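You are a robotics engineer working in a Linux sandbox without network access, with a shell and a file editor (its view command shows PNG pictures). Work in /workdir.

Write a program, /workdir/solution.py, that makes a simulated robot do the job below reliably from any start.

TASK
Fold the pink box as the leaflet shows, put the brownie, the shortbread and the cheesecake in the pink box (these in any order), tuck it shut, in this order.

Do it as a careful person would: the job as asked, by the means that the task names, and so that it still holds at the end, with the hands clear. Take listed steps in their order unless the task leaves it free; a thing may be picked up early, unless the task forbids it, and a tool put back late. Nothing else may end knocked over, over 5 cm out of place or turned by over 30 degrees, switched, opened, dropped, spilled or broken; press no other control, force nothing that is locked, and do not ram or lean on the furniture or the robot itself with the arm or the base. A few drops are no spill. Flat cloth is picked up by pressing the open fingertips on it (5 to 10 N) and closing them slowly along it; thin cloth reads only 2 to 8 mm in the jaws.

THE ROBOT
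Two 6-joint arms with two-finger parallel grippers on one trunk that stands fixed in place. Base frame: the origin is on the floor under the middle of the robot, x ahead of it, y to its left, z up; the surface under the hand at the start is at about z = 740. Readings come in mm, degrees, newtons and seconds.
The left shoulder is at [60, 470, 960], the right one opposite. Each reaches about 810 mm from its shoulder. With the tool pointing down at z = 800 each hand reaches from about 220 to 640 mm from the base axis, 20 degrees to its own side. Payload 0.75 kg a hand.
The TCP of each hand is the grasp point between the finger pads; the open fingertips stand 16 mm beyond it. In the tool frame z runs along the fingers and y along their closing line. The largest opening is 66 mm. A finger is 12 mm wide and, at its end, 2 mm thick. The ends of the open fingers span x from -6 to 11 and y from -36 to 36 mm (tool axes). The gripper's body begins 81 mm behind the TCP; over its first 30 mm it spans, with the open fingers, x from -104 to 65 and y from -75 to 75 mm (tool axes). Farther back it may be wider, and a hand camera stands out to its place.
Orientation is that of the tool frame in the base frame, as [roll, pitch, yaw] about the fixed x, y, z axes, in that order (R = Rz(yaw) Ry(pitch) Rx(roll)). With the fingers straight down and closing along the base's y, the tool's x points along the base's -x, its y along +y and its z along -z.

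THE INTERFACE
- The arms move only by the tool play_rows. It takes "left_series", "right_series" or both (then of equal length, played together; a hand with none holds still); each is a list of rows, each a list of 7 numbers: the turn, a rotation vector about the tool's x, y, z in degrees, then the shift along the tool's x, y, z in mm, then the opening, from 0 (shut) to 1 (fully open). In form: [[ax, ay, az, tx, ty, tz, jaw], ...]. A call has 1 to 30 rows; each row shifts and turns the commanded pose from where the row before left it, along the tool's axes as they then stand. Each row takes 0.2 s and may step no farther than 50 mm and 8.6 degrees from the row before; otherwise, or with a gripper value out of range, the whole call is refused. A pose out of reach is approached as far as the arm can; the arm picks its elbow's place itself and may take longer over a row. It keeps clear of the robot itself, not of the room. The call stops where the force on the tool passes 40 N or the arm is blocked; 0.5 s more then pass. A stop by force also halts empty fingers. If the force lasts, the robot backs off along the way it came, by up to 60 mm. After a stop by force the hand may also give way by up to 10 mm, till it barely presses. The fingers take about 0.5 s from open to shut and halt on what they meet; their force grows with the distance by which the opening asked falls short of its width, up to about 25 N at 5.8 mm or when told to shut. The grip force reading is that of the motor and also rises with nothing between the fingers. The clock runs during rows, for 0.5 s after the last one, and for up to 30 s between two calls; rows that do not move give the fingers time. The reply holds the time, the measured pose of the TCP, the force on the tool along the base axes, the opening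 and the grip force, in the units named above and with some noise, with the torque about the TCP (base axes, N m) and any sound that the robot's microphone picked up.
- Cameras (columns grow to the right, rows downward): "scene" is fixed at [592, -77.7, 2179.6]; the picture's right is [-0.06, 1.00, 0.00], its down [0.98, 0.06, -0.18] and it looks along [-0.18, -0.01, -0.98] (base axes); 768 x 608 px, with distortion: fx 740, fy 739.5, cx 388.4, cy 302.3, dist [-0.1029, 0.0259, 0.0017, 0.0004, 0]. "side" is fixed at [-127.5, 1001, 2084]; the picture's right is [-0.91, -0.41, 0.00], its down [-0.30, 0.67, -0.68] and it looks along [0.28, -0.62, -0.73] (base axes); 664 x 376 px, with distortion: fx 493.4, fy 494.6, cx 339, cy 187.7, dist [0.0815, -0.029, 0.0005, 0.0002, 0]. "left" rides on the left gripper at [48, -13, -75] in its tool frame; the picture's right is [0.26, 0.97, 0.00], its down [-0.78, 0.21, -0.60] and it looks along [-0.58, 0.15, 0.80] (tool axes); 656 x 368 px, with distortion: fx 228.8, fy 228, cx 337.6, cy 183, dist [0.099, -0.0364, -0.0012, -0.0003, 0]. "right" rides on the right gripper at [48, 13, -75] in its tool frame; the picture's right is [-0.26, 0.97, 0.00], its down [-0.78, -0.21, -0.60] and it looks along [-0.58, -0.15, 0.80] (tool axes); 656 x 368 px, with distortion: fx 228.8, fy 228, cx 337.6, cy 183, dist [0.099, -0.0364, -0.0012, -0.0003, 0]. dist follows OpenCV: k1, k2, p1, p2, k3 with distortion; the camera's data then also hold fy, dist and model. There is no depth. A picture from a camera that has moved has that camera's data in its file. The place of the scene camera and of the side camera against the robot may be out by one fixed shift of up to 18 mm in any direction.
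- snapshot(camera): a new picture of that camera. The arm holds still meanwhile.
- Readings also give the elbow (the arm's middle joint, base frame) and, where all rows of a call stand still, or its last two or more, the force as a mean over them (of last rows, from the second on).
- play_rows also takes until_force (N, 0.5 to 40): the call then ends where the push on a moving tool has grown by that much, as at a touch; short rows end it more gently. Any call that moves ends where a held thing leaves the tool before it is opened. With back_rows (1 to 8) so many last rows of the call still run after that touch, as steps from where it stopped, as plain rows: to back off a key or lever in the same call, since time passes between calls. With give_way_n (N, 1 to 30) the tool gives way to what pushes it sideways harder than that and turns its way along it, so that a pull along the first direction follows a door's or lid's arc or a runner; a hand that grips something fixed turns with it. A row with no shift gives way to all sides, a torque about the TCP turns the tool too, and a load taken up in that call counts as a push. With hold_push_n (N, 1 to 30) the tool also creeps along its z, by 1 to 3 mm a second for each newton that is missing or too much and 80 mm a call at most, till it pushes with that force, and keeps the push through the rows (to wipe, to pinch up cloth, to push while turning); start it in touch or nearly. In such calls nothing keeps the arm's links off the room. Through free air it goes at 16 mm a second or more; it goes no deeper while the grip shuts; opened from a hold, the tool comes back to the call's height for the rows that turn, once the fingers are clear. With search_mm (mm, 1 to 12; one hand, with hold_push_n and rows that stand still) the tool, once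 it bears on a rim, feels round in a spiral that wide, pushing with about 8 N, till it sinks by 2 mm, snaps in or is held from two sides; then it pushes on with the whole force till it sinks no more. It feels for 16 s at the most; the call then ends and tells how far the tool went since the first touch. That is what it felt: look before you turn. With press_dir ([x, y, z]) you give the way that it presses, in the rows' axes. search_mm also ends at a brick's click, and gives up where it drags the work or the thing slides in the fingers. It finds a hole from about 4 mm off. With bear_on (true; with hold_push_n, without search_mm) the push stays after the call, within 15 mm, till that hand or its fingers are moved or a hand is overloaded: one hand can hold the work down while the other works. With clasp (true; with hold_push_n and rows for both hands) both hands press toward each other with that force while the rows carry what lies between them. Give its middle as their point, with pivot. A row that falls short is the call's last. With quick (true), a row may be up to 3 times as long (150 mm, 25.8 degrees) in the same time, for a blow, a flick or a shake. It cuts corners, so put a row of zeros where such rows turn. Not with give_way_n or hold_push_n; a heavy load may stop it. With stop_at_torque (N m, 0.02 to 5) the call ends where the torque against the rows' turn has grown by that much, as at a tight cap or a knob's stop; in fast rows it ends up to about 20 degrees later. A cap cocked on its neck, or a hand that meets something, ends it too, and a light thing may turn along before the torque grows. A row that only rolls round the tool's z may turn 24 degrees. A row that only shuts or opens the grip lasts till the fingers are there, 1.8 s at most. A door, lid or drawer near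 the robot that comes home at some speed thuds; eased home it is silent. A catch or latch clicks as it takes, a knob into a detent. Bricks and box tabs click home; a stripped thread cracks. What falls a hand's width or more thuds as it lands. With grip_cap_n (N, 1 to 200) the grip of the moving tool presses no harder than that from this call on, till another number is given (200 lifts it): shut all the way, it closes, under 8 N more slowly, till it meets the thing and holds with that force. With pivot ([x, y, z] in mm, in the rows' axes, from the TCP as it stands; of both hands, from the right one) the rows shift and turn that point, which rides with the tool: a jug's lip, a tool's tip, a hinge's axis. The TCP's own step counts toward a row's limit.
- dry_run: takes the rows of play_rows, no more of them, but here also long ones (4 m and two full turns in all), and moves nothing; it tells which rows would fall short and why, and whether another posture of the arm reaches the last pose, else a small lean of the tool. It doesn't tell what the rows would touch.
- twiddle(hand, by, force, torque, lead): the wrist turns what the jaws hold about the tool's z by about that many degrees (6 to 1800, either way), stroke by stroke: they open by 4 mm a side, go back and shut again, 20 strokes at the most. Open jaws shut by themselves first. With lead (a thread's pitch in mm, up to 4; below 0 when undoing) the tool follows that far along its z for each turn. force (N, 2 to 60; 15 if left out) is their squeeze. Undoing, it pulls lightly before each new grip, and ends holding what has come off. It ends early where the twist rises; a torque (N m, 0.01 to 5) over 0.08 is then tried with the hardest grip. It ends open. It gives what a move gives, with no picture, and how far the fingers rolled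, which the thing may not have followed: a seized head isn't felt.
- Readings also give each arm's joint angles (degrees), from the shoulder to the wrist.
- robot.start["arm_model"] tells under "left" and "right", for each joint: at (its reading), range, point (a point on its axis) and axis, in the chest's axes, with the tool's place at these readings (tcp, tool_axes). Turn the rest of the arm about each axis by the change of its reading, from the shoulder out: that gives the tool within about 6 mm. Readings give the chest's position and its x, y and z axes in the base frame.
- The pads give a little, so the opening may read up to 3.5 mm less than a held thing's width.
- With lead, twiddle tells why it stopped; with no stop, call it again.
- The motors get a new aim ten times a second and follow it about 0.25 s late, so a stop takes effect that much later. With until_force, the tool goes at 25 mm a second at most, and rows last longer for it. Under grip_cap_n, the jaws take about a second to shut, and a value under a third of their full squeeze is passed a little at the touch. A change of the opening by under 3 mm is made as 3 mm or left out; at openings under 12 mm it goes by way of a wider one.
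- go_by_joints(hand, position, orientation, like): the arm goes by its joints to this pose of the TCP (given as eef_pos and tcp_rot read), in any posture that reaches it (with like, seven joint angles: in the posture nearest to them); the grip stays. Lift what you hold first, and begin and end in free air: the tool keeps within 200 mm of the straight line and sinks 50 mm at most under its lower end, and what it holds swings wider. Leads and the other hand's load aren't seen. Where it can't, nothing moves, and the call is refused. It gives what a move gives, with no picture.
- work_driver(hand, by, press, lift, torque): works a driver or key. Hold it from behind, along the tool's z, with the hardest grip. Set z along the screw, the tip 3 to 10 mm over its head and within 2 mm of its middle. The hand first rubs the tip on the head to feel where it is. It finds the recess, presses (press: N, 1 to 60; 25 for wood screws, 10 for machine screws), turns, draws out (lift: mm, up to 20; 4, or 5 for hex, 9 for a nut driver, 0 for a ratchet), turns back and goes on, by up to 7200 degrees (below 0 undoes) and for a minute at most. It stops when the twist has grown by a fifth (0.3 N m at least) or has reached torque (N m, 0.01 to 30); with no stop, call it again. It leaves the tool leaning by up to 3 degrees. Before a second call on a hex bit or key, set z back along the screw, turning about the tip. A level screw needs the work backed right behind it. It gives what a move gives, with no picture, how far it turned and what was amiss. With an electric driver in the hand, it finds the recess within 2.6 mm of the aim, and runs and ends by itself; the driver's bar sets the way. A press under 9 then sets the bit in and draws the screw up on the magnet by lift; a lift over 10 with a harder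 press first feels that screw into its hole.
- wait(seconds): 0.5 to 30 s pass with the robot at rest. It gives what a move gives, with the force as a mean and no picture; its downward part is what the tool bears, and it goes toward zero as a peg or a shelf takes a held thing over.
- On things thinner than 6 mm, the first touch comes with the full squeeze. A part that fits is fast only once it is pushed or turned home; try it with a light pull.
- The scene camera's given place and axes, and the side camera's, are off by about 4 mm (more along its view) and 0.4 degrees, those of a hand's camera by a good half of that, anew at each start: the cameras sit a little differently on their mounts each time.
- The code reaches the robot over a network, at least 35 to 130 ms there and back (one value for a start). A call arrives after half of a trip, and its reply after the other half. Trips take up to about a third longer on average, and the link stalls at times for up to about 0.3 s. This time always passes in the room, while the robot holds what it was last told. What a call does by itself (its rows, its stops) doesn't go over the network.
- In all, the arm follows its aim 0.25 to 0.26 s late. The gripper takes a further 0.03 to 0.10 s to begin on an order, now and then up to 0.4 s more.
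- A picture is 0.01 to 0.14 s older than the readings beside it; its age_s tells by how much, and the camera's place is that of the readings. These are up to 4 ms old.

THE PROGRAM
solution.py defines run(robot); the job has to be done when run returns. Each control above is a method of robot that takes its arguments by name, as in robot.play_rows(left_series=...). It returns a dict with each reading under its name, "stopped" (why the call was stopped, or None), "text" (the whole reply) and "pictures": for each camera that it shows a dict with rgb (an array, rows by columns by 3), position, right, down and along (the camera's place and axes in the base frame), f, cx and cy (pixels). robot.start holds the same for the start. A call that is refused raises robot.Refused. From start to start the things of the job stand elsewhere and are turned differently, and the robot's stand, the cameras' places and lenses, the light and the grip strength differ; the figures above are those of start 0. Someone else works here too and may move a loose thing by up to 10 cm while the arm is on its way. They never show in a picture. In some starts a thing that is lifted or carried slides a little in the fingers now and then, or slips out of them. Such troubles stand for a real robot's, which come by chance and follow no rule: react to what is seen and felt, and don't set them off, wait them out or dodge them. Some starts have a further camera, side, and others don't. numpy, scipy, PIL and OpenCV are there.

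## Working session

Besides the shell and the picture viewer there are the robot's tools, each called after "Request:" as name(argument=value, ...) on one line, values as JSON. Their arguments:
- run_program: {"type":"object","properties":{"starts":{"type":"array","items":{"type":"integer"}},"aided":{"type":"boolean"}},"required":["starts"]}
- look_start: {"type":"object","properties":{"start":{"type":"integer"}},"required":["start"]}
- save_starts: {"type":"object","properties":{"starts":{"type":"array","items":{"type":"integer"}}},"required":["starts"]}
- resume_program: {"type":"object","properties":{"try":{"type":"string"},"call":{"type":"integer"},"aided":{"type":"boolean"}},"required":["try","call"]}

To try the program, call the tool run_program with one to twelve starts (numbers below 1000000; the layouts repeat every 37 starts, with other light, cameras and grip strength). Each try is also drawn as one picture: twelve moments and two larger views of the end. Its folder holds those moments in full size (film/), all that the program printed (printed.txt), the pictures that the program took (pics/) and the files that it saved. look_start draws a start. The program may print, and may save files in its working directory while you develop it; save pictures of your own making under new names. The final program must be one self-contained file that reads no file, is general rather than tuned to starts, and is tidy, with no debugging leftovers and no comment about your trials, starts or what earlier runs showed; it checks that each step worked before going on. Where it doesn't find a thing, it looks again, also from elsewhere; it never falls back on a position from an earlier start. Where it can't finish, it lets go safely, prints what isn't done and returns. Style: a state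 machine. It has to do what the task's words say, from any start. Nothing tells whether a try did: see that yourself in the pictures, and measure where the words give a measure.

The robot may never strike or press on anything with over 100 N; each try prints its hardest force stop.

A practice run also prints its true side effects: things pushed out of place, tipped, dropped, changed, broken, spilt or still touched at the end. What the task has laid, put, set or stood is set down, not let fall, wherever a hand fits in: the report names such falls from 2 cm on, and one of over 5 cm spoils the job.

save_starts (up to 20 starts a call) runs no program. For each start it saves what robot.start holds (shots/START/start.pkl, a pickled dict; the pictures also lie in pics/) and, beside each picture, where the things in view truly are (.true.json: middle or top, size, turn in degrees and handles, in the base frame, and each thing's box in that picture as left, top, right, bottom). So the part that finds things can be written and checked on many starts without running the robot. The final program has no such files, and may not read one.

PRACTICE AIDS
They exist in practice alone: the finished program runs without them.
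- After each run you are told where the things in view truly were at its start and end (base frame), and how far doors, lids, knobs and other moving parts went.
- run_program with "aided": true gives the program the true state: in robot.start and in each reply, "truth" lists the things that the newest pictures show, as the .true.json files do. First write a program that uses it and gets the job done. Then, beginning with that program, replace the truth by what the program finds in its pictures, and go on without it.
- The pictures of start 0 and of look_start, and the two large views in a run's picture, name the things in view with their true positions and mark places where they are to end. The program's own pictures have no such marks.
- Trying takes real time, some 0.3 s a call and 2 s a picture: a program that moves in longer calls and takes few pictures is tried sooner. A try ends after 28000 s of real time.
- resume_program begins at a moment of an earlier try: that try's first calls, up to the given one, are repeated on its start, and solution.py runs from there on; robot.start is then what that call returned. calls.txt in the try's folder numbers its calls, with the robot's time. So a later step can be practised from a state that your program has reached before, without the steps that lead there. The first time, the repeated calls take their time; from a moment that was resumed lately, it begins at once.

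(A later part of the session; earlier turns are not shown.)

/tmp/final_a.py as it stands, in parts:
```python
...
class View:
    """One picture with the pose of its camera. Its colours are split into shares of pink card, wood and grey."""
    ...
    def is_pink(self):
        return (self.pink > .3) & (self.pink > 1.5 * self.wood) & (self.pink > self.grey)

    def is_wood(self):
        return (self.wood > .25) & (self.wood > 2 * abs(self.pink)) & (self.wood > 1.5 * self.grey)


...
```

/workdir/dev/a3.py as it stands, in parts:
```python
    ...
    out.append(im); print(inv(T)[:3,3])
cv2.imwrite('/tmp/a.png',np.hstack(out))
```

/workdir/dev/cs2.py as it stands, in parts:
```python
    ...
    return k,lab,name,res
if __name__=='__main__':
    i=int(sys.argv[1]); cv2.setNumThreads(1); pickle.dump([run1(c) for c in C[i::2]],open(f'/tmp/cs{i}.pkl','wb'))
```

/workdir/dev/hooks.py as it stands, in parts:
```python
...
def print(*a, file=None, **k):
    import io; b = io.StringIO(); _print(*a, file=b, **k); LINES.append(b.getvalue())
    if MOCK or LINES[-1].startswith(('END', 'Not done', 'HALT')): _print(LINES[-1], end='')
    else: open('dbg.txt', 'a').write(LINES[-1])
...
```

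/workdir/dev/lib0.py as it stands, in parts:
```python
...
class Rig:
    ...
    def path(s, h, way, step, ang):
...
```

```bash
cd /workdir; md5sum solution.py; ls runs/106_start239 runs/106_start239/pics | head -50; cat runs/106_start239/printed.txt | head -40; wc -l src/*.py
```

```text
a67abed4c0e55b46868ab546d8d1d622  solution.py
runs/106_start239:
calls.txt
film
film.png
pics
printed.txt
solution.py

runs/106_start239/pics:
000_left.json
000_left.png
000_right.json
000_right.png
000_scene.json
000_scene.png
000_side.json
000_side.png
004_scene.json
004_scene.png
005_scene.json
005_scene.png
006_scene.json
006_scene.png
007_scene.json
007_scene.png
008_scene.json
008_scene.png
009_scene.json
009_scene.png
010_scene.json
010_scene.png
011_scene.json
011_scene.png
012_scene.json
012_scene.png
013_scene.json
013_scene.png
014_scene.json
014_scene.png
015_scene.json
015_scene.png
016_scene.json
016_scene.png
017_scene.json
017_scene.png
018_scene.json
018_scene.png
019_scene.json
019_scene.png
020_scene.json
Trouble (survey the table): the box is not in sight
Trouble (survey the table): the box is not in sight
Trouble (survey the table): the box is not in sight
Trouble (survey the table): the box is not in sight
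Trouble (survey the table): the box is not in sight
Trouble (survey the table): the box is not in sight
Trouble (survey the table): the box is not in sight
Trouble (survey the table): the box is not in sight
Trouble (survey the table): the box is not in sight
Trouble (survey the table): the box is not in sight
Trouble (survey the table): the box is not in sight
Trouble (survey the table): the box is not in sight
Trouble (survey the table): the box is not in sight
Trouble (survey the table): the box is not in sight
Trouble (survey the table): the box is not in sight
Trouble (survey the table): the box is not in sight
Trouble (survey the table): the box is not in sight
Trouble (survey the table): the box is not in sight
Trouble (survey the table): the box is not in sight
Trouble (survey the table): the box is not in sight
Trouble (survey the table): the box is not in sight
Trouble (survey the table): the box is not in sight
Trouble (survey the table): the box is not in sight
Trouble (survey the table): the box is not in sight
Not done: survey the table, calibrate the arms, set the cakes aside, lay the blank straight, raise the far side, raise the near side, turn in the far back ear, turn in the near back ear, turn in the near front ear, turn in the far front ear, raise the inner wall, lock the front wall, press its rim level, raise the far wing, raise the flap, raise the near wing, square the near back ear, square the far back ear, raise the back wall, put in the cheesecake, put in the shortbread, put in the brownie, tuck the box shut
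   121 src/a_geometry.py
   260 src/b_arm.py
   107 src/c_box.py
   161 src/d_sight.py
   230 src/d_tfit.py
   191 src/e_eyes.py
   182 src/f_motion.py
   505 src/g_strokes.py
   310 src/h_job.py
  2067 total
```

```bash
cd /workdir; cat src/d_sight.py
```

```text
# ------------------------------------------------------------------------------------------------ sight
# Colour of each cake's top against the table's: log of red, then of green and blue over red.
CAKE_TINTS = {'cheesecake': (0, -.8, .18), 'shortbread': (.34, .24, .39), 'brownie': (-.43, .025, .46)}
TINT_SPREAD = np.array([.3, .09, .22])
SIGHT = np.array([-sin(17), 0, cos(17)])        # the middle of what the open fingers leave free, in tool axes


def camera_pose(picture):
    axes = np.stack([picture['right'], picture['down'], picture['along']], 1)
    return frame(picture['position'], Rotation.from_matrix(axes).as_matrix())


def viewing(arm, eye, target, looks):
    """Hand pose that has the camera at `eye` and the target in its free field."""
    R = hand((0, 0, 0), looks)[:3, :3]
    axis = np.cross(R @ SIGHT, unit(target - eye))
    R = rotm(unit(axis) * np.degrees(np.arcsin(min(1, norm(axis))))) @ R
    return frame(eye - R @ arm.mount[:3, 3], R)


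class View:
    """One picture with the pose of its camera. Its colours are split into shares of pink card, wood and grey."""

    def __init__(self, picture, arm=None):
        self.arm, self.q = arm, arm and arm.q
        self.pose = arm.pose @ arm.mount if arm else camera_pose(picture)
        self.focal = np.array([picture['f'], picture.get('fy', picture['f'])])
        self.centre = np.array([picture['cx'], picture['cy']])
        self.distortion = picture.get('dist', np.zeros(5))
        self.rgb = cv2.GaussianBlur(picture['rgb'].astype(np.float32), (0, 0), .7)
        r, g, b = np.moveaxis(self.rgb + 2, -1, 0)
        self.table_colour = self.typical((b < .66 * g) & (r > 1.3 * g) & (r > 45), (130, 80, 32))
        pink = self.typical((b > .85 * g) & (r > 1.2 * g) & (r > 90), (190, 130, 135))
        self.shares = self.rgb @ inv(np.array([pink, self.table_colour, (128, 128, 128)])).astype(np.float32)
        self.pink, self.wood, self.grey = np.moveaxis(self.shares, -1, 0).copy()
        self.free = np.ones_like(self.pink)                  # 0 where the fingers hide the room

    def typical(self, mask, usual):
        return np.median(self.rgb[mask][::3], 0) if mask.sum() > 1500 else np.array(usual, np.float32)

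    def pixels(self, points, pose=None):
        p = apply(inv(self.pose if pose is None else pose), points)
        x, y = np.moveaxis(np.clip(p[..., :2] / np.maximum(p[..., 2:], 1e-3), -1.9, 1.9), -1, 0)
        k1, k2, p1, p2, k3 = self.distortion
        r2 = np.minimum(x * x + y * y, 3.2)
        gain = 1 + r2 * (k1 + r2 * (k2 + r2 * k3))
        return self.centre + self.focal * np.stack([x * gain + 2 * p1 * x * y + p2 * (r2 + 2 * x * x),
                                                    y * gain + 2 * p2 * x * y + p1 * (r2 + 2 * y * y)], -1)

    @staticmethod
    def sample(image, pixels):
        return cv2.remap(image, pixels.astype(np.float32), None, cv2.INTER_LINEAR)

    def plan(self, image, xs, ys, z):
        """The image laid out on a level plane, its rows at xs and its columns at ys."""
        return self.sample(image, self.pixels(np.stack(np.broadcast_arrays(xs[:, None], ys, z), -1)))

    def cast(self, points, z):
        """Where the camera sees these points against a level plane."""
        eye = self.pose[:3, 3]
        return (eye + (points - eye) * (z - eye[2]) / (points[:, 2:] - eye[2]))[:, :2]

    def tint(self):
        """Colours against the wood's, half of it that nearby, so that glare and shade count for less."""
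        weight = np.float32((self.wood > .45) & (self.wood > 3 * abs(self.pink)) & (self.wood > self.grey))[..., None]
        size = int(60 * self.focal[0] / (self.pose[2, 3] - TABLE))
        sums = np.dstack([self.rgb * weight, weight])
        sums = cv2.blur(cv2.blur(sums, (size, size)), (size, size)) + np.float32([*self.table_colour, 1])
        t = np.log((self.rgb + 4) / (sums[..., :3] / sums[..., 3:] + 4))
        return t - t[..., :1] * np.float32([0, 1, 1])

    def is_pink(self):
        return (self.pink > .3) & (self.pink > 1.5 * self.wood) & (self.pink > self.grey)

    def is_wood(self):
        return (self.wood > .25) & (self.wood > 2 * abs(self.pink)) & (self.wood > 1.5 * self.grey)


def window(centre, reach, size, mm):
    """Where to sample a plan, so that a stencil of this half size can slide as far as `reach` from `centre`."""
    return [middle + mm * np.arange(-size - half // mm, size + half // mm + 1) for middle, half in zip(centre, reach)]


def best_match(plan, xs, ys, stencils):
    """Slides each stencil over the plan. Gives the best score, its place and its key."""
    found = []
    for key, stencil in stencils.items():
        _, score, _, (column, row) = cv2.minMaxLoc(cv2.matchTemplate(plan, stencil, cv2.TM_CCORR))
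        found.append((score, xs[row + len(stencil) // 2], ys[column + len(stencil) // 2], key))
    return max(found)


def edge_field(plan, faint):
    """Two channels that tell how plainly, and which way, an edge runs through each point of a plan."""
    dx, dy = np.gradient(np.atleast_3d(plan), axis=(0, 1))
    xx, yy, xy = (cv2.GaussianBlur((a * b).sum(-1), (0, 0), .8) for a, b in ((dx, dx), (dy, dy), (dx, dy)))
    return np.dstack([xx - yy, 2 * xy]) / (xx + yy + faint ** 2)[..., None]


def painted(outlines, size, mm):
    """A square stencil that is 1 inside these outlines."""
    stencil = np.zeros((2 * size + 1, 2 * size + 1), np.uint8)
    for outline in outlines:
        cv2.fillPoly(stencil, [np.int32(np.round(16 * (outline[:, ::-1] / mm + size)))], 1, shift=4)
    return stencil.astype(np.float32)


def find_box(view, angles, centre, reach, turns, mm=4.):
    """Rough pose of the box by its outline, or None."""
    faces = [apply(pose, PANELS[name].face) for name, pose in unfolded(angles).items()]
    stencils = {}
    for turn in turns:
        pose = on_table(*centre, turn)
        stencil = painted([view.cast(apply(pose, face), TABLE) - centre for face in faces], int(420 / mm), mm)
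        stencils[turn] = stencil / stencil.sum()
    xs, ys = window(centre, reach, int(420 / mm), mm)
    score, *place = best_match(view.plan(np.float32(view.is_pink()) - view.is_wood(), xs, ys, TABLE), xs, ys, stencils)
    return on_table(*place) if score > .55 else None


def find_cake(view, name, centre, reach, foot=TABLE, mm=1., least=1.05):
    """Pose of a cake by the colour and the edges of its top, or None."""
    length, width, height = CAKES[name]
    size, stencils = int(52 / mm), {}
    xs, ys = window(centre, reach, size, mm)
    tint, own = view.plan(view.tint(), xs, ys, foot + height) / TINT_SPREAD, CAKE_TINTS[name] / TINT_SPREAD
    share = np.clip(tint @ own / (own @ own), 0, 1.3)
    likeness = np.minimum(share, 1) * np.exp(-(norm(tint - share[..., None] * own, axis=-1) / 2) ** 4)
    edges = edge_field(view.plan(np.log(view.rgb + 12), xs, ys, foot + height), .015 * mm)
    grid = mm * np.stack(np.mgrid[-size:size + 1, -size:size + 1], -1)
    for turn in np.arange(0, 90 if length == width else 180, 2. * mm):
        beyond = abs(grid @ Rz(turn)[:2, :2]) - (length / 2, width / 2)
        outside = beyond.max(-1)
        top, ring, rim = outside < -2, abs(outside - 6) < 4, np.exp(-(outside / mm) ** 2)
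        across = rim / rim.sum() * np.sign(beyond[..., 0] - beyond[..., 1])
        stencils[turn] = np.float32(np.dstack([top / top.sum() - .25 * ring / ring.sum(),
                                               across * cos(2 * turn), across * sin(2 * turn)]))
    pictured = cv2.erode(view.plan(np.ones_like(view.pink), xs, ys, foot + height), np.ones((7, 7))) > .99
    plan = np.where(pictured[..., None], np.dstack([likeness, edges]), (.5, 0, 0))
    score, x, y, turn = best_match(np.float32(plan), xs, ys, stencils)
    return frame((x, y, foot), Rz(turn)) if score > least else None


def find_leaflet(view, mm=3.):
    """The foot of the leaflet, which is the near edge of a large white patch: its pose and half its length."""
    xs, ys = np.arange(420, 790, mm), np.arange(-700, 350, mm)
    tint = view.tint()
    white = view.plan(np.float32((tint[..., 0] > -.1) & (tint[..., 1] > .3) & (tint[..., 2] > .95)), xs, ys, TABLE)
    white = cv2.morphologyEx(np.uint8(white > .5), cv2.MORPH_CLOSE, np.ones((5, 5), np.uint8))
    white = cv2.morphologyEx(white, cv2.MORPH_OPEN, np.ones((3, 3), np.uint8))
    patches = [patch for patch in cv2.findContours(white, cv2.RETR_EXTERNAL, cv2.CHAIN_APPROX_NONE)[0]
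               if np.ptp(patch[:, 0, 0]) * mm > 150]
    if not patches:
        return None
    hull = cv2.convexHull(min(patches, key=lambda patch: patch[:, 0, 1].min()))
    corners = cv2.approxPolyDP(hull, 2, True)[:, 0, ::-1] * mm + (xs[0], ys[0])
    a, b = max(zip(corners, np.roll(corners, -1, 0)), key=lambda edge: edge[1][1] - edge[0][1])
    pose = on_table(*(a + b) / 2, heading(b - a) - 90)
    return pose, norm(b - a) / 2 + 5
```

```bash
cd /workdir; cat src/e_eyes.py
```

```text
class Eyes:
    """Looks at the things from good viewpoints and keeps the room up to date."""

    def __init__(self, rig, room):
        self.rig, self.room = rig, room
        self.scene_error = np.eye(4)
        self.table = None                       # the scene camera's view of the table, without the arms
        self.seen = {}                          # for each hand, the pixels that have shown card or wood

    def park(self, arm):
        pose = hand((280, -480 * arm.side, 1000), 0)
        if not np.allclose(arm.goal, pose):
            travel(self.rig, self.room, arm, Point(pose, WIDE))

    def overview(self):
        for arm in self.rig.arms:
            self.park(arm)
        self.table = self.rig.view()
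        self.table.pose = self.scene_error @ self.table.pose
        return self.table

    def view_from(self, arm, eye, target, headings):
        """Takes a picture from as near to `eye` as the hand may go, its camera facing one of these headings."""
        self.park(self.rig.other(arm))
        things, outward = obstacles(self.rig, self.room, arm), heading(target - arm.shoulder)
        headings = sorted(headings, key=lambda looks: abs(wrap(looks - outward)))
        inward = unit((arm.shoulder - eye) * (1, 1, 0))
        for back, up in sorted(product(range(0, 300, 20), (0, 40, 80, -40)), key=norm):
            for looks in headings:
                pose = viewing(arm, eye + back * inward + up * Z, target, looks)
                if arm.room(pose) > 4 and clearance(self.room, things, pose, WIDE) > 30:
                    return self.view_at(arm, pose)
        raise Trouble('the %s hand has no view there' % arm.name)

    def view_at(self, arm, pose):
        travel(self.rig, self.room, arm, Point(pose, WIDE), rest=2)
        return self.rig.view(arm)

    def mask_fingers(self, views):
        for view in views:
            seen = cv2.medianBlur(np.uint8(np.maximum(view.pink, view.wood) > .55), 5)
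            self.seen[view.arm.name] = seen | self.seen.get(view.arm.name, 0)
        for view in views:
            seen = cv2.morphologyEx(self.seen[view.arm.name], cv2.MORPH_CLOSE, np.ones((7, 7)))
            view.free = np.float32(cv2.erode(seen, np.ones((7, 7)), borderValue=0))
        return views

    def blank_points(self):
        return apply(self.room.box, card_points(self.room.angles))

    def cluttered(self, spot):
        """The share of the table round a spot that does not show bare wood."""
        around = np.arange(-45, 46, 5.)
        bare = np.float32((self.table.wood > .4) & (self.table.wood > 2 * self.table.pink))
        return 1 - self.table.plan(bare, spot[0] + around, spot[1] + around, TABLE).mean()

    def find_box(self, view, turns):
        for angles in self.room.shapes():
            box = find_box(view, angles, np.array([400., -150]), (300, 400), turns, 6.)
            if box is not None:
                x, y, turn = place_of(box)
                box = find_box(view, angles, np.array([x, y]), (12, 12), turn + np.arange(-4, 5), 2.)
            if box is not None:
                return box
        raise Trouble('the box is not in sight')

    def find_cake(self, name, not_at=None):
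        """Searches the table for a cake, from above and then with the left hand's camera."""
        cake = find_cake(self.table, name, np.array([470., 100]), (260, 380), mm=3.)
        if cake is not None and not_at is not None and norm((cake - not_at)[:2, 3]) < 30:
            cake = None
        for x, y in product((360, 520), (60, 200, 340)):
            if cake is None:
                spot = np.array([x, y, TABLE])
                view = self.view_from(self.rig.left, spot + 330 * Z, spot, (0, -90, 90))
                cake = find_cake(view, name, spot[:2], (160, 160), mm=2.)
        if cake is None:
            raise Trouble('the %s is not in sight' % name)
        return cake

    def survey(self):
        view = self.overview()
        self.room.box, self.room.leaflet = self.find_box(view, np.arange(0, 360, 4.)), find_leaflet(view)
        self.room.cakes = {name: self.find_cake(name) for name in CAKES}
        self.room.table_from = np.vstack([self.blank_points(), self.room.cake_points()])[:, 0].min()
        return True

    def blank_views(self, arm):
        """Views of the flat blank from hand poses like those of the strokes, or as near to them as there is room."""
        self.park(self.rig.other(arm))
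        box, things = self.room.box, obstacles(self.rig, self.room, arm)
        outward = heading(box[:3, 3] - arm.shoulder)
        for looks, lean, roll, ahead, height in ((-70, -3, -9, -30, 130), (0, -30, 0, -30, 150), (70, -3, 9, -30, 130),
                                                 (70, 9, -28, 10, 70), (0, 25, 0, -10, 70), (-70, 9, 28, 10, 70),
                                                 (-20, -9, 30, -60, 80), (20, -9, -30, -60, 80)):
            for up, back in sorted(product((0, 40, 80, 120), range(-40, 400, 10)), key=lambda by: by[0] + abs(by[1])):
                pose = hand(box[:3, 3] + Rz(outward) @ (ahead - back, 0, height + up), outward + looks, lean, roll)
                if arm.room(pose) > 4 and clearance(self.room, things, pose, WIDE) > 35:
                    yield self.view_at(arm, pose)
                    break

    def calibrate(self):
        """Finds the arms' joint offsets and the cameras' seats from views of the flat blank."""
        before = self.room.box
        views = self.mask_fingers([view for arm in self.rig.arms[::-1] for view in self.blank_views(arm)])
        sightings = list(filter(None, (sight_blank(view, before) for view in views)))
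        self.survey()
        moved = place_of(inv(before) @ self.room.box)
        if norm(moved[:2]) > 4 or abs(moved[2]) > 1.5:
            raise Trouble('the blank was moved meanwhile')
        if any(sum(sighting[0].arm is arm for sighting in sightings) < 4 for arm in self.rig.arms):
            raise Trouble('too few views of the blank')
        box = calibrate(self.rig.arms, sightings, before)
        self.scene_error = frame((box - before)[:3, 3]) @ self.scene_error
        self.survey()
        self.room.box = box
        return True

    def viewpoints(self, name, along):
        """What to look at to judge a crease, the way across it, and two places to look from (box frame)."""
        panel = PANELS[name]
        if name.endswith(' ear'):
            spot, out = np.array([93 * panel.out[0], 60 * PANELS[panel.parent].out[1], 30]), X
        elif name == 'base':
            spot, out = np.array([30, 0, 30]), X
        elif name == 'flap' and self.room.shapes()[0]['lid'] > 20:
            return np.array([-10, 0, 70]), X, [(20, 0, 370), (200, 0, 290)]
        else:
            on_crease = panel.pivot + along * abs(panel.out[[1, 0, 2]])
            spot = apply(unfolded(self.room.shapes()[0])[name], on_crease + .4 * panel.width * panel.out)
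            out = panel.out
        return spot, out, [spot + 250 * Z + aside * out for aside in (-95, 95)]

    def look(self, arm, name, along=0.):
        """Two views of a panel, from either side of its crease, give the box's pose and its creases' angles."""
        room = self.room
        for _ in range(3):
            spot, out, eyes = self.viewpoints(name, along)
            eyes = sorted(apply(room.box, eyes), key=lambda eye: norm(eye - arm.pose[:3, 3]))
            headings = heading(room.box[:3, :3] @ out) + np.array([0, 180])
            if self.observe([self.view_from(arm, eye, apply(room.box, spot), headings) for eye in eyes], name):
                return
            room.box = self.find_box(self.overview(), place_of(room.box)[2] + np.arange(-40, 41, 4.))
        raise Trouble('the box cannot be made out')

    def observe(self, views, name):
        """Fits the box to the views and tells whether it fits. Creases are let loose where edges are missing."""
        room = self.room
        loose = {crease for crease, angle in room.expected.items()
                 if crease == name or abs(angle - room.angles[crease]) > 14}
        self.mask_fingers(views)
        fit = best_fit(views, room.box, room.shapes(), loose)
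        astray = {crease for panel, found, due in zip(PANELS, *fit.support(fit.x)) if found < .4 * due - 6
                  for crease in line_of(panel)}
        if astray:
            shapes = [fit.angles(fit.x)]
            if room.shapes()[0]['front'] > 75:
                shapes.append({**room.angles, **UNROLLED})
            again = best_fit(views, on_table(*fit.x[:3]), shapes, loose | astray)
            fit = again if again.worth(again.x) > fit.worth(fit.x) + 12 else fit
        found, due = map(sum, fit.support(fit.x))
        if found > max(50, .6 * due):
            room.box, room.angles, room.expected = on_table(*fit.x[:3]), fit.seen_angles(), {}
            if room.angles['front'] > 75:                    # it stays upright only when rolled over the ears
                room.angles.update(ROLLED)
            return True

    def look_at_cake(self, name, close=True):
        """Finds a cake with a hand's camera; with `close`, again from just above it."""
        room, height = self.room, 270
        for _ in range(5):
            was = room.cakes[name]
            arm = min(self.rig.arms, key=lambda arm: norm(was[:3, 3] - arm.shoulder) + 90 * (arm is self.rig.right))
            target = was[:3, 3] + 20 * Z
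            view = self.view_from(arm, target + height * Z, target, heading(target - arm.shoulder) + np.array([0, 180]))
            boxed = abs(apply(inv(room.box), target)[:2]).max() < 90
            cake = find_cake(view, name, target[:2], (120, 120), TABLE + CARD * boxed, 2.)
            if cake is None:
                self.overview()
                room.cakes[name], height = self.find_cake(name, was), 270
                continue
            room.cakes[name] = cake
            if norm((cake - was)[:2, 3]) < 20:
                fine = find_cake(view, name, cake[:2, 3], (6, 6), cake[2, 3])
                room.cakes[name] = cake if fine is None else fine
                if not close or height < 200:
                    return
                height = 165
        raise Trouble('the %s is not in sight' % name)
```

View /workdir/runs/106_start239/pics/004_scene.png

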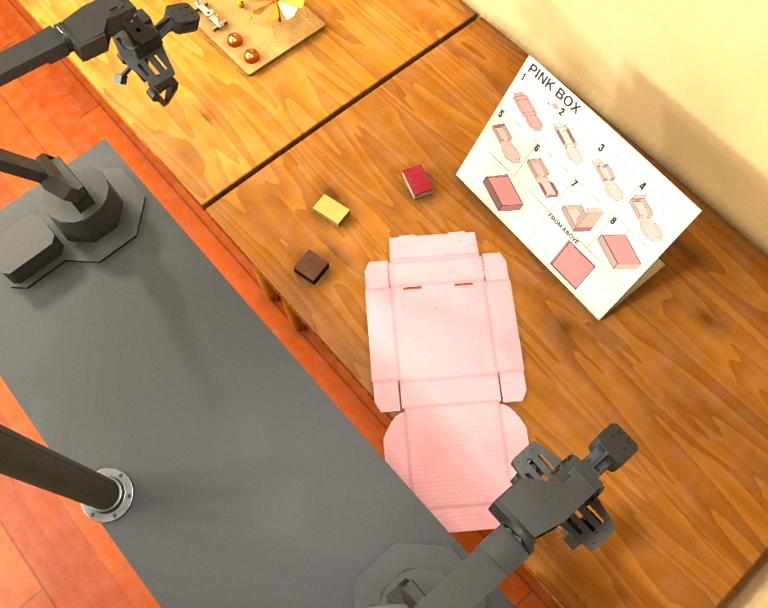

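```bash
cd /workdir; cat src/h_job.py
```

```text
# ------------------------------------------------------------------------------------------------ the job
# Where the arms work best on each part: the middle of the base (x, y), and where and how the hand meets the crease.
Fold = namedtuple('Fold', 'station along side goal top')
FOLDS = {'far side': Fold((325, -200), -55, 1, 79, 140), 'near side': Fold((460, -200), -55, -1, 79, 140),
         'inner': Fold((362, -290), 0, -1, 60, 140), 'far wing': Fold((345, -20), -245, 1, 87, 138),
         'flap': Fold((365, -25), 0, 1, 53, 110), 'near wing': Fold((460, -30), -240, -1, 87, 138)}
TURN_STATION, EAR_STATION, LOCK_STATION = (395, -85), (380, -225), (385, -90)
LID_STATION, FILL_STATION = (400, -15), (370, 20)
SIDES = 'far side', 'near side'
KEEP_CLEAR = 190                                # cakes must lie beyond this y while the box is folded
SHELF = {'cheesecake': (33, -39), 'shortbread': (33, 39), 'brownie': (-30, 8)}         # their places in the box
ENOUGH, AMPLE = 5, 16                           # margins of a rehearsal


class Job:
    """The state machine. A state's method returns True when its step is seen to be done; otherwise it has made one
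    stroke toward that and is entered again."""

    def __init__(self, robot):
        self.rig, self.room = Rig(robot), Room()
        self.left, self.right = self.rig.arms
        self.eyes = Eyes(self.rig, self.room)
        self.visits, self.strokes, self.locked = Counter(), Counter(), False
        ears = ['far back ear', 'near back ear', 'near front ear', 'far front ear']
        self.states = {
            'survey the table': self.eyes.survey,
            'calibrate the arms': self.eyes.calibrate,
            'set the cakes aside': self.set_cakes_aside,
            'lay the blank straight': self.lay_straight,
            **{'raise the ' + name: partial(self.raise_panel, name) for name in SIDES},
            **{'turn in the ' + name: partial(self.turn_in, name) for name in ears},
            'raise the inner wall': partial(self.raise_panel, 'inner'),
            'lock the front wall': self.lock,
            'press its rim level': self.level,
            **{'raise the ' + name: partial(self.raise_panel, name) for name in ('far wing', 'flap', 'near wing')},
            **{'square the ' + name: partial(self.square, name) for name in ears[1::-1]},
            'raise the back wall': self.raise_back,
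            **{'put in the ' + name: partial(self.put_in, name) for name in CAKES},
            'tuck the box shut': self.shut}
        self.state = next(iter(self.states))

    def run(self):
        names = list(self.states)
        while self.state and self.visits[self.state] < 24:
            self.visits[self.state] += 1
            try:
                if self.states[self.state]():
                    print('Done:', self.state)
                    self.state = dict(zip(names, names[1:])).get(self.state)
            except (Trouble, self.rig.robot.Refused) as trouble:
                print('Trouble (%s): %s' % (self.state, trouble))
                self.recover()
        self.recover(park=True)
        if self.state:
            print('Not done:', ', '.join(names[names.index(self.state):]))

    def recover(self, park=False):
        """Each hand lets go and draws back into free air."""
        for arm in self.rig.arms:
            try:
                if clearance(self.room, obstacles(self.rig, self.room, arm), arm.pose, arm.width) < 30:
                    gap, back = min(WIDE, arm.width + 22) if arm.width > .8 else 0, arm.pose @ frame(-45 * Z)
                    self.rig.move({arm: [Point(arm.pose, gap)]}, step=8, rest=3, grip=FIRM)
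                    self.rig.move({arm: [back, raised(back, 25)]}, step=10, rest=2)
                    arm.resume()
                if park:
                    self.eyes.park(arm)
            except (Trouble, self.rig.robot.Refused) as trouble:
                print('Trouble in drawing back: %s' % trouble)

    def look(self, arm, name, along=0.):
        self.eyes.look(arm, name, along)
        if self.locked and self.room.angles['front'] < 75:
            self.state = 'lock the front wall'
            raise Trouble('the front wall has come open')

    # -------------------------------------------------------------------------------------------- choosing strokes
    def rehearse(self, stroke, place, cake=None):
        rehearsal = Rehearsal(self.rig, self.room, place, cake)
        stroke(rehearsal)
        return rehearsal

    def choose(self, strokes, place):
        """The first of these strokes that has ample room with the box at `place`, or else the one with most."""
        best = (-np.inf, None)
        for stroke in strokes:
            best = max(best, (self.rehearse(stroke, place).margin, stroke), key=lambda choice: choice[0])
            if best[0] >= AMPLE:
                break
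        return best

    def off_leaflet(self, place):
        return self.room.off_leaflet(apply(place, card_points(self.room.angles)))

    def perform(self, stroke, place, cake=None):
        first = self.rehearse(stroke, place, cake).arms[0]
        self.eyes.park(self.rig.other(first))
        stroke(Performance(self.rig, self.room, place))

    def walls(self):
        return [name for name in SIDES if self.room.angles[name] > 60]

    def stationed(self, strokes, station):
        """The stroke to make if the box stands well for it; otherwise the box is moved and None is returned.
        The box can be turned only by a wall."""
        margin, stroke = self.choose(strokes, self.room.box)
        margin = min(margin, self.off_leaflet(self.room.box) + 4)
        turn = 90 if self.walls() else place_of(self.room.box)[2]
        astray = place_of(self.room.box) - (*station, turn)
        if margin >= ENOUGH and norm(astray[:2]) < (45 if margin >= AMPLE else 35) and abs(wrap(astray[2])) < 9:
            return stroke
        best = (-np.inf, None)
        for shift in sorted(product(range(-72, 73, 12), repeat=2), key=norm):
            place = on_table(*np.add(station, shift), turn)
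            if AMPLE - norm(shift) / 8 > best[0]:
                room = min(AMPLE, self.choose(strokes, place)[0], self.off_leaflet(place))
                best = max(best, (room - norm(shift) / 8, place), key=lambda choice: choice[0])
        astray = place_of(inv(best[1]) @ self.room.box)
        if abs(astray[2]) < 8 and norm(astray[:2]) < (25 if margin >= ENOUGH else 7) and margin > -3:
            return stroke
        self.move_box(best[1])
        return None

    def move_box(self, to):
        flat = self.room.angles['back'] < 15
        ways = [partial(carry, arm=arm, name=name, along=along, side=FOLDS[name].side * arm.side, lean=lean, to=to)
                for arm in self.rig.arms[::-1 if flat else 1] for name in self.walls()[::-1]
                for lean in (0, 12, 25) for along in ((-40, -65, 0) if flat else (30,))]
        if flat and (not ways or norm((to - self.room.box)[:3, 3]) > 30):
            shifted = frame(to[:3, 3], self.room.box[:3, :3])
            ways += [partial(drag, spot=spot, looks=looks, lean=lean, to=shifted)
                     for lean, looks in ((0, -90), (20, -30), (35, -45)) for spot in ((-50, -15), (-50, 25))]
        margin, stroke = self.choose(ways, self.room.box)
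        if margin < -3:
            raise Trouble('the box cannot be moved')
        self.perform(stroke, self.room.box)

    def work(self, strokes, station, expect):
        """Makes one of the strokes, or first moves the box. `expect` holds the angles that it should leave."""
        stroke = self.stationed(strokes, station)
        if stroke:
            self.strokes[self.state] += 1
            try:
                self.perform(stroke, self.room.box)
            finally:
                self.room.expected = expect

    def reached(self, angle, goal, usual):
        """A crease that stays short of its goal after the usual number of strokes is let off a little."""
        return angle >= goal - 2 * max(0, self.strokes[self.state] + 1 - usual)

    # -------------------------------------------------------------------------------------------- folding
    def lay_straight(self):
        self.look(self.right, 'base')
        if self.reached(-abs(wrap(place_of(self.room.box)[2] - 90)), -6, 2):
            return True
        self.work([partial(swivel, lean=lean) for lean in (32, 20)], TURN_STATION, {})

    def raise_panel(self, name):
        fold = FOLDS[name]
        self.look(self.right, name, fold.along)
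        angle = self.room.angles[name] + (self.room.angles['rim'] if name == 'inner' else 0)
        if angle > 45 and self.reached(angle, fold.goal, 7 if 'wing' in name else 4):
            return True
        where, made = dict(name=name, along=fold.along, side=fold.side), self.strokes[self.state]
        low = 22 if 'wing' in name else 20
        if angle < (low if made < 3 else 27 if made % 2 else 11):         # a stubborn edge gets both strokes by turns
            strokes, expect = [partial(prise, **where)], {name: 22}
        elif 'wing' in name and angle > 55:
            strokes, expect = [partial(flatten, **where)], {name: 90}
        else:
            strokes = [partial(scoop, slant=slant, top=fold.top, **where) for slant in (32, 43, 55)]
            expect = {'inner': 60, 'rim': 4} if name == 'inner' else {name: sprung(fold.top) - 2}
        self.work([partial(stroke, lean=lean) for stroke in strokes for lean in (0, 8, 16)], fold.station, expect)

    @staticmethod
    def ear_strokes(name, top):
        return [partial(turn_ear, name=name, flip=flip, slant=slant, top=top)
                for slant in (0, 8, -8, 16, -16) for flip in (1, -1)]

    def turn_in(self, name):
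        self.look(self.right, name)
        if self.reached(self.room.angles[name], 72, 2):
            return True
        self.work(self.ear_strokes(name, 143), EAR_STATION, {name: 80})

    def square(self, name):
        """The back wall closes over the back ears only if they stand square."""
        self.look(self.right, name)
        if self.reached(self.room.angles[name], 86.5, 2):
            return True
        self.work([partial(steadied, stroke=stroke, across=-42 if 'near' in name else 42)
                   for stroke in self.ear_strokes(name, 154)], LID_STATION, {name: 90})

    def lock(self):
        self.locked = False
        self.look(self.left if self.room.box[1, 3] > LOCK_STATION[1] - 50 else self.right, 'front')
        strokes = self.strokes[self.state]
        if self.room.angles['front'] < 75:
            self.rig.clicks = 0
            self.work([lock_front], LOCK_STATION, {**ROLLED, 'near side': 88, 'far side': 88})
        elif self.rig.clicks < 2 and strokes < 7:
            self.work([partial(press_rim, along=(0, 45, -45)[strokes % 3])], LOCK_STATION, {})
        else:
            self.locked = True
        return self.locked

    def level(self):
        """The tabs click home while the rim still slopes a little."""
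        self.look(self.right, 'front')
        if self.strokes[self.state]:
            return True
        self.work([partial(level_rim, along=along) for along in (0, 25, -25)], self.room.box[:2, 3], {})

    def raise_back(self):
        self.look(self.right, 'lid')
        back, lid = self.room.angles['back'], self.room.angles['lid']
        if back + lid > 24:
            return True
        if lid_point(back, lid)[1] < 11:
            stroke, expect = lift_lid, {'back': 8, 'lid': -2}
        else:
            stroke, expect = raise_back, {'back': 35, 'lid': -1}
        self.work([partial(steadied, stroke=stroke, across=0)], LID_STATION, expect)

    # -------------------------------------------------------------------------------------------- the cakes
    def cake_strokes(self, name, arm, places, most=np.inf):
        """Yields (awkwardness, stroke) for each way to take a cake to the first of `places(grasp)` that has room."""
        cake = self.room.cakes[name]
        for awkwardness, grasp, gap in cake_grasps(name):
            if awkwardness > most:
                return
            stroke = partial(move_cake, arm=arm, name=name, grasp=grasp, gap=gap)
            if arm.room(cake @ grasp) > 1 and self.rehearse(partial(stroke, to=cake), cake, name).margin > 4:
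                for to in places:
                    if self.rehearse(partial(stroke, to=to), cake, name).margin > 4:
                        yield awkwardness, partial(stroke, to=to)
                        break

    def handy(self, name):
        return any(self.cake_strokes(name, self.left, [self.room.cakes[name]], most=15))

    def set_aside(self, name):
        """The stroke that takes a cake to free table near the left arm, or at least nearer, and its awkwardness."""
        cake, others = self.room.cakes[name], np.vstack([self.room.cake_points(but=name), self.eyes.blank_points()])
        for extra, arm, ys in (0, self.left, range(KEEP_CLEAR + 20, 400, 20)), (200, self.right, range(-60, 60, 20)):
            outward = heading(cake[:3, 3] - arm.shoulder)
            spots = [np.array([x, y, TABLE]) for x, y in product(range(340, 560, 20), ys)]
            spots = [spot for spot in spots if norm((others - spot)[:, :2], axis=1).min() > 72]
            near = cake[:3, 3] if arm is self.left else self.left.shoulder
            spots.sort(key=lambda spot: norm(spot - near) + 1500 * self.eyes.cluttered(spot))
            places = [frame(spot, Rz(heading(spot - arm.shoulder) - outward) @ cake[:3, :3]) for spot in spots[:25]]
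            for awkwardness, stroke in self.cake_strokes(name, arm, places):
                return awkwardness + extra, stroke
            nearer = frame(Rz(outward) @ (-60, 0, 0)) @ cake
            for hook in cake_hooks(name, outward - place_of(cake)[2]):
                stroke = partial(draw_cake, arm=arm, name=name, hook=hook, to=nearer)
                if norm(cake[:3, 3] - arm.shoulder) > 600 and self.rehearse(stroke, cake, name).margin > 4:
                    return 100 + extra, stroke
        return np.inf, None

    def make_cake_stroke(self, name, stroke):
        if stroke is None:
            raise Trouble('the %s cannot be taken' % name)
        self.perform(stroke, self.room.cakes[name], name)
        self.room.cakes[name] = stroke.keywords['to']

    def set_cakes_aside(self):
        todo = [name for name, cake in self.room.cakes.items() if cake[1, 3] < KEEP_CLEAR or not self.handy(name)]
        if not todo:
            return True
        name = min(todo, key=lambda name: self.set_aside(name)[0])
        self.eyes.look_at_cake(name)
        self.make_cake_stroke(name, self.set_aside(name)[1])
        self.eyes.look_at_cake(name, close=False)

    def inside(self, name):
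        return abs(apply(inv(self.room.box) @ self.room.cakes[name], shell(cake_block(name), 100))[:, :2]).max() < 82

    def put_in(self, name):
        self.look(self.left, 'base')
        if not self.stationed([partial(brace_front)], FILL_STATION):
            return False
        self.eyes.look_at_cake(name, close=not self.inside(name))
        if self.inside(name):
            return True
        places = [self.room.box @ frame((*SHELF[name], CARD), Rz(turn))
                  for turn in (range(0, 360, 90) if name == 'brownie' else (90, 270))]
        stroke = next(self.cake_strokes(name, self.left, places, most=30), None) or self.set_aside(name)
        self.make_cake_stroke(name, stroke[1])

    # -------------------------------------------------------------------------------------------- closing
    def shut(self):
        self.look(self.left, 'flap')
        angles = self.room.angles
        down = angles['back'] + angles['lid']
        if down > 177 or (down > 172 and self.strokes[self.state] > 3):
            return True
        if down > 166:
            self.work([press_lid], FILL_STATION, {'back': 89, 'lid': 91, 'flap': 87})
        elif down > 80:
            self.work([tuck], np.add(FILL_STATION, (0, 25)), {'back': 87, 'lid': 86, 'flap': 90})
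        else:
            self.work([bend_lid], FILL_STATION, {'back': 53, 'lid': 47})


def run(robot):
    Job(robot).run()
```

```bash
cd /workdir; cat dev/lg.py; cat dev/ed.py; ls dev shots | head -120
```

```text
import sys,pickle,numpy as np,glob
G={'__name__':'sol'}; exec(open('/workdir/solution.py').read(),G); globals().update({k:v for k,v in G.items() if k not in('print','__name__')})
def logs(pat,kind):
    for f in sorted(glob.glob(f'/workdir/runs/{pat}/log.pkl')):
        for r in pickle.load(open(f,'rb')):
            if r.get('kind')==kind: r['run']=f.split('/')[-2]; yield r
def img(rec): return cv2.imdecode(rec['pic']['rgb'],1)[...,::-1].copy()
def sheet(ims,cols,out,scale=1):
    ims=[cv2.resize(i,None,fx=scale,fy=scale,interpolation=cv2.INTER_AREA if scale<1 else cv2.INTER_LINEAR) for i in ims]; h,w=max(i.shape[0] for i in ims),max(i.shape[1] for i in ims)
    S=np.zeros((h*-(-len(ims)//cols),w*cols,3),np.uint8)
    for k,i in enumerate(ims): S[k//cols*h:k//cols*h+i.shape[0],k%cols*w:k%cols*w+i.shape[1]]=i
    cv2.imwrite(out,S)
def sub(path, old, new, count=1):
    s = open(path).read(); assert s.count(old) >= 1, (path, old); open(path, 'w').write(s.replace(old, new, count))
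def cut(path, a, b, new):
    s = open(path).read(); i = s.index(a); j = s.index(b, i) if b else len(s); open(path, 'w').write(s[:i] + new + s[j:])
A, B, C, D, T, E, F, G, H, K = ['/workdir/src/%s.py' % n for n in 'a_geometry b_arm c_box d_sight d_tfit e_eyes f_motion g_strokes h_job'.split()] + ['/workdir/dev/hooks.py']
dev:
a1.py
a2.py
a3.py
a4.py
base.py
box.py
build.sh
c1.py
cam.py
ck1.py
cl.py
coll.py
cs.py
cs2.py
cs3.py
devtools.py
dq.py
dr.py
dy.py
e1.py
e10.py
e2.py
e3.py
e4.py
e5.py
e6.py
e7.py
e8.py
e9.py
ed.py
f1.py
f10.py
f11.py
f12.py
f13.py
f14.py
f15.py
f16.py
f17.py
f18.py
f19.py
f2.py
f20.py
f21.py
f22.py
f3.py
f4.py
f5.py
f6.py
f7.py
f8.py
f9.py
flat.py
fz.py
g1.py
g2.py
g3.py
g4.py
g5.py
g6.py
geo.py
h1.py
h2.py
h3.py
h4.py
hooks.py
kin.py
kinlib.py
lay.py
lg.py
lib0.py
lk.py
mall.sh
med.py
mk.py
mk.sh
mock.py
mock2.py
mont.py
ob.py
opt.py
p1.py
pr.py
r1.py
r2.py
rect.py
rig.py
rim.py
s1.py
s2.py
s3.py
s4.py
s5.py
s6.py
s7.py
s8.py
sh.py
stn.py
sy.py
t1.py
t2.py
tk.py
tmpflat.py
top.py
tr.py
vis0.py
x1.py
xf.py
xp.py
zm.py

shots:
0
1
10
100
101
102
103
```

```bash
cd /workdir; cat runs/106_start239/pics/004_scene.json; cat > dev/v1.py <<'E'
import sys; sys.path.insert(0,'/workdir/dev')
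from lg import *
import json
def load(p):
    d=json.load(open(p.replace('.png','.json'))); d={k:(np.array(v) if isinstance(v,list) else v) for k,v in d.items()}
    d['rgb']=cv2.imread(p)[...,::-1].copy(); return d
if __name__=='__main__':
    pic=load('/workdir/runs/106_start239/pics/004_scene.png'); print({k:v for k,v in pic.items() if k!='rgb'})
    v=View(pic); print(v.table_colour)
    r,g,b=np.moveaxis(v.rgb+2,-1,0); m=(b > .85 * g) & (r > 1.2 * g) & (r > 90); print(m.sum(), np.median(v.rgb[m],0), v.rgb[330,450], v.rgb[470,440])
    im=np.dstack([v.is_wood()*255,v.is_wood()*0,v.is_pink()*255]).astype(np.uint8)
    cv2.imwrite('/tmp/a.png',np.hstack([im,np.dstack([m*255]*3).astype(np.uint8)]))
E
python dev/v1.py; cat src/c_box.py
```

```text
{"position": [26.2, -433.0, 2067.1], "right": [0.7505, -0.6608, 0.0], "down": [-0.6092, -0.692, -0.3873], "along": [0.256, 0.2907, -0.9219], "f": 740.0, "cx": 388.4, "cy": 302.3, "fy": 739.5, "dist": [-0.1029, 0.0259, 0.0017, 0.0004, 0], "model": "radial", "age_s": 0.085}{'position': array([  26.2, -433. , 2067.1]), 'right': array([ 0.7505, -0.6608,  0.    ]), 'down': array([-0.6092, -0.692 , -0.3873]), 'along': array([ 0.256 ,  0.2907, -0.9219]), 'f': 740.0, 'cx': 388.4, 'cy': 302.3, 'fy': 739.5, 'dist': array([-0.1029,  0.0259,  0.0017,  0.0004,  0.    ]), 'model': 'radial', 'age_s': 0.085}
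[203.04524  117.32881   47.805767]
20994 [253.4888  183.35498 169.38986] [254.63977 220.52744 212.39511] [254.75491 179.66353 167.53725]


# ------------------------------------------------------------------------------------------------ the things
# Box frame: origin under the middle of the base, u (x) toward the front wall, v (y) across, z up. The box is
# worked with its front toward the left arm, so that the side at +v is the one near the robot.
CARD = 3.
WALL, RIM, INNER, LID = 51.1, 6.7, 48.9, 183.3          # from crease to crease, or to the free edge
CAKES = {'cheesecake': (65., 42., 23.), 'shortbread': (65., 40., 19.), 'brownie': (50., 50., 22.)}


class Panel:
    """A flat piece of the blank. It turns up about a crease through `pivot`, from which it lies toward `out`."""

    def __init__(self, parent, pivot, out, outline):
        self.parent, self.pivot, self.out = parent, np.r_[pivot, CARD / 2], np.r_[out, 0.]
        outline = np.array(outline, np.float32)
        self.outline = (outline if cv2.contourArea(outline, True) > 0 else outline[::-1]).astype(float)
        self.face = np.insert(self.outline, 2, CARD / 2, 1)
        self.width = ((self.outline - pivot) @ out).max()
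        spots = product(*map(partial(sweep, step=12), self.outline.min(0), self.outline.max(0)))
        self.points = np.array([(*spot, CARD / 2) for spot in spots if cv2.pointPolygonTest(outline, spot, True) > -3])

    def hinge(self, angle):
        R = rotm(angle * np.array([self.out[1], -self.out[0], 0]))
        return frame(self.pivot - R @ self.pivot, R)


def cut_blank():
    def mirrored(*half):
        return list(half) + [(u, -v) for u, v in half[::-1]]

    panels = {
        'base': Panel(None, (0, 0), (0, 0), mirrored((96.6, 91.5), (-96.6, 91.5))),
        'front': Panel('base', (96.6, 0), (1, 0), mirrored((147.7, 92), (96.6, 92))),
        'rim': Panel('front', (147.7, 0), (1, 0), mirrored((154.4, 88.5), (147.7, 88.5))),
        'inner': Panel('rim', (154.4, 0), (1, 0), mirrored((203.3, 86), (154.4, 88.5))),
        'back': Panel('base', (-96.6, 0), (-1, 0), mirrored((-96.6, 92), (-147.7, 92))),
        'lid': Panel('back', (-147.7, 0), (-1, 0), mirrored((-147.7, 87.2), (-331, 87.2))),
        'flap': Panel('lid', (-331, 0), (-1, 0), mirrored((-331, 83), (-374.5, 70.5)))}
    side = np.array([(93.2, 91.5), (93.2, 142.7), (-93.2, 142.7), (-93.2, 91.5)])
    wing = np.array([(-155, 87.2), (-156, 95), (-162, 105), (-178, 118), (-202, 130.5), (-308, 130.5), (-325, 87.2)])
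    ear = np.array([(93.2, 94.5), (152.3, 94.5), (152.3, 131), (132.5, 141), (93.2, 141)])
    for name, v in (('far', -1), ('near', 1)):
        panels[name + ' side'] = Panel('base', (0, 91.5 * v), (0, v), side * (1, v))
        panels[name + ' wing'] = Panel('lid', (0, 87.2 * v), (0, v), wing * (1, v))
        for end, u in (('front', 1), ('back', -1)):
            panels['%s %s ear' % (name, end)] = Panel(name + ' side', (93.2 * u, 0), (u, 0), ear * (u, v))
    return panels


PANELS = cut_blank()
CREASES = list(PANELS)[1:]
ROLLED = {'front': 90, 'rim': 86, 'inner': 93, 'near front ear': 90, 'far front ear': 90}       # the finished front
UNROLLED = {'front': 56, 'rim': 12, 'inner': 98, 'near front ear': 85, 'far front ear': 85}     # and sprung open again


def unfolded(angles):
    """Where each panel lies in the box frame, for these crease angles."""
    poses = {}
    for name, panel in PANELS.items():
        poses[name] = poses[panel.parent] @ panel.hinge(angles.get(name, 0.)) if panel.parent else np.eye(4)
    return poses


def card_points(angles):
    return np.vstack([apply(pose, PANELS[name].points) for name, pose in unfolded(angles).items()])


def cake_block(name):
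    length, width, height = CAKES[name]
    return (-length / 2, length / 2), (-width / 2, width / 2), (0, height)


class Room:
    """What is known of the box, of the cakes and of what the hands must keep clear of."""
    PLATFORM = ((-300, 180), (-800, 800), (0, 832))          # the robot's own stand

    def __init__(self):
        self.box = None                                      # pose of the box frame
        self.angles = dict.fromkeys(CREASES, 0.)
        self.expected = {}                                   # angles that a stroke should have left, not yet seen
        self.cakes = {}                                      # pose of each cake, at the middle of its foot
        self.missed_at = np.zeros(2)                         # where a hand last failed to see its cake
        self.leaflet = None                                  # pose of the middle of its foot, and half its width
        self.table_from = None                               # the table is known to reach this near the robot

    def shapes(self):
        """The box's angles if the last stroke worked, and if it did not."""
        return [{**self.angles, **self.expected}] + [self.angles] * bool(self.expected)

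    def standing_card(self):
        points = np.vstack([card_points(angles) for angles in self.shapes()])
        return apply(self.box, points[points[:, 2] > 7]) if self.box is not None else np.zeros((0, 3))

    def cake_points(self, but=None):
        return np.vstack([np.zeros((0, 3))] + [apply(pose, shell(cake_block(name), 8))
                                               for name, pose in self.cakes.items() if name != but])

    def off_leaflet(self, points):
        if self.leaflet is None:
            return np.inf
        pose, half = self.leaflet
        x, y, z = apply(inv(pose), points).T
        return np.max([.85 * (.6 * z - x), abs(y) - half, z - 300], 0).min()

    def off_fixtures(self, points):
        return min(off_block(points, self.PLATFORM).min(), self.off_leaflet(points))
```

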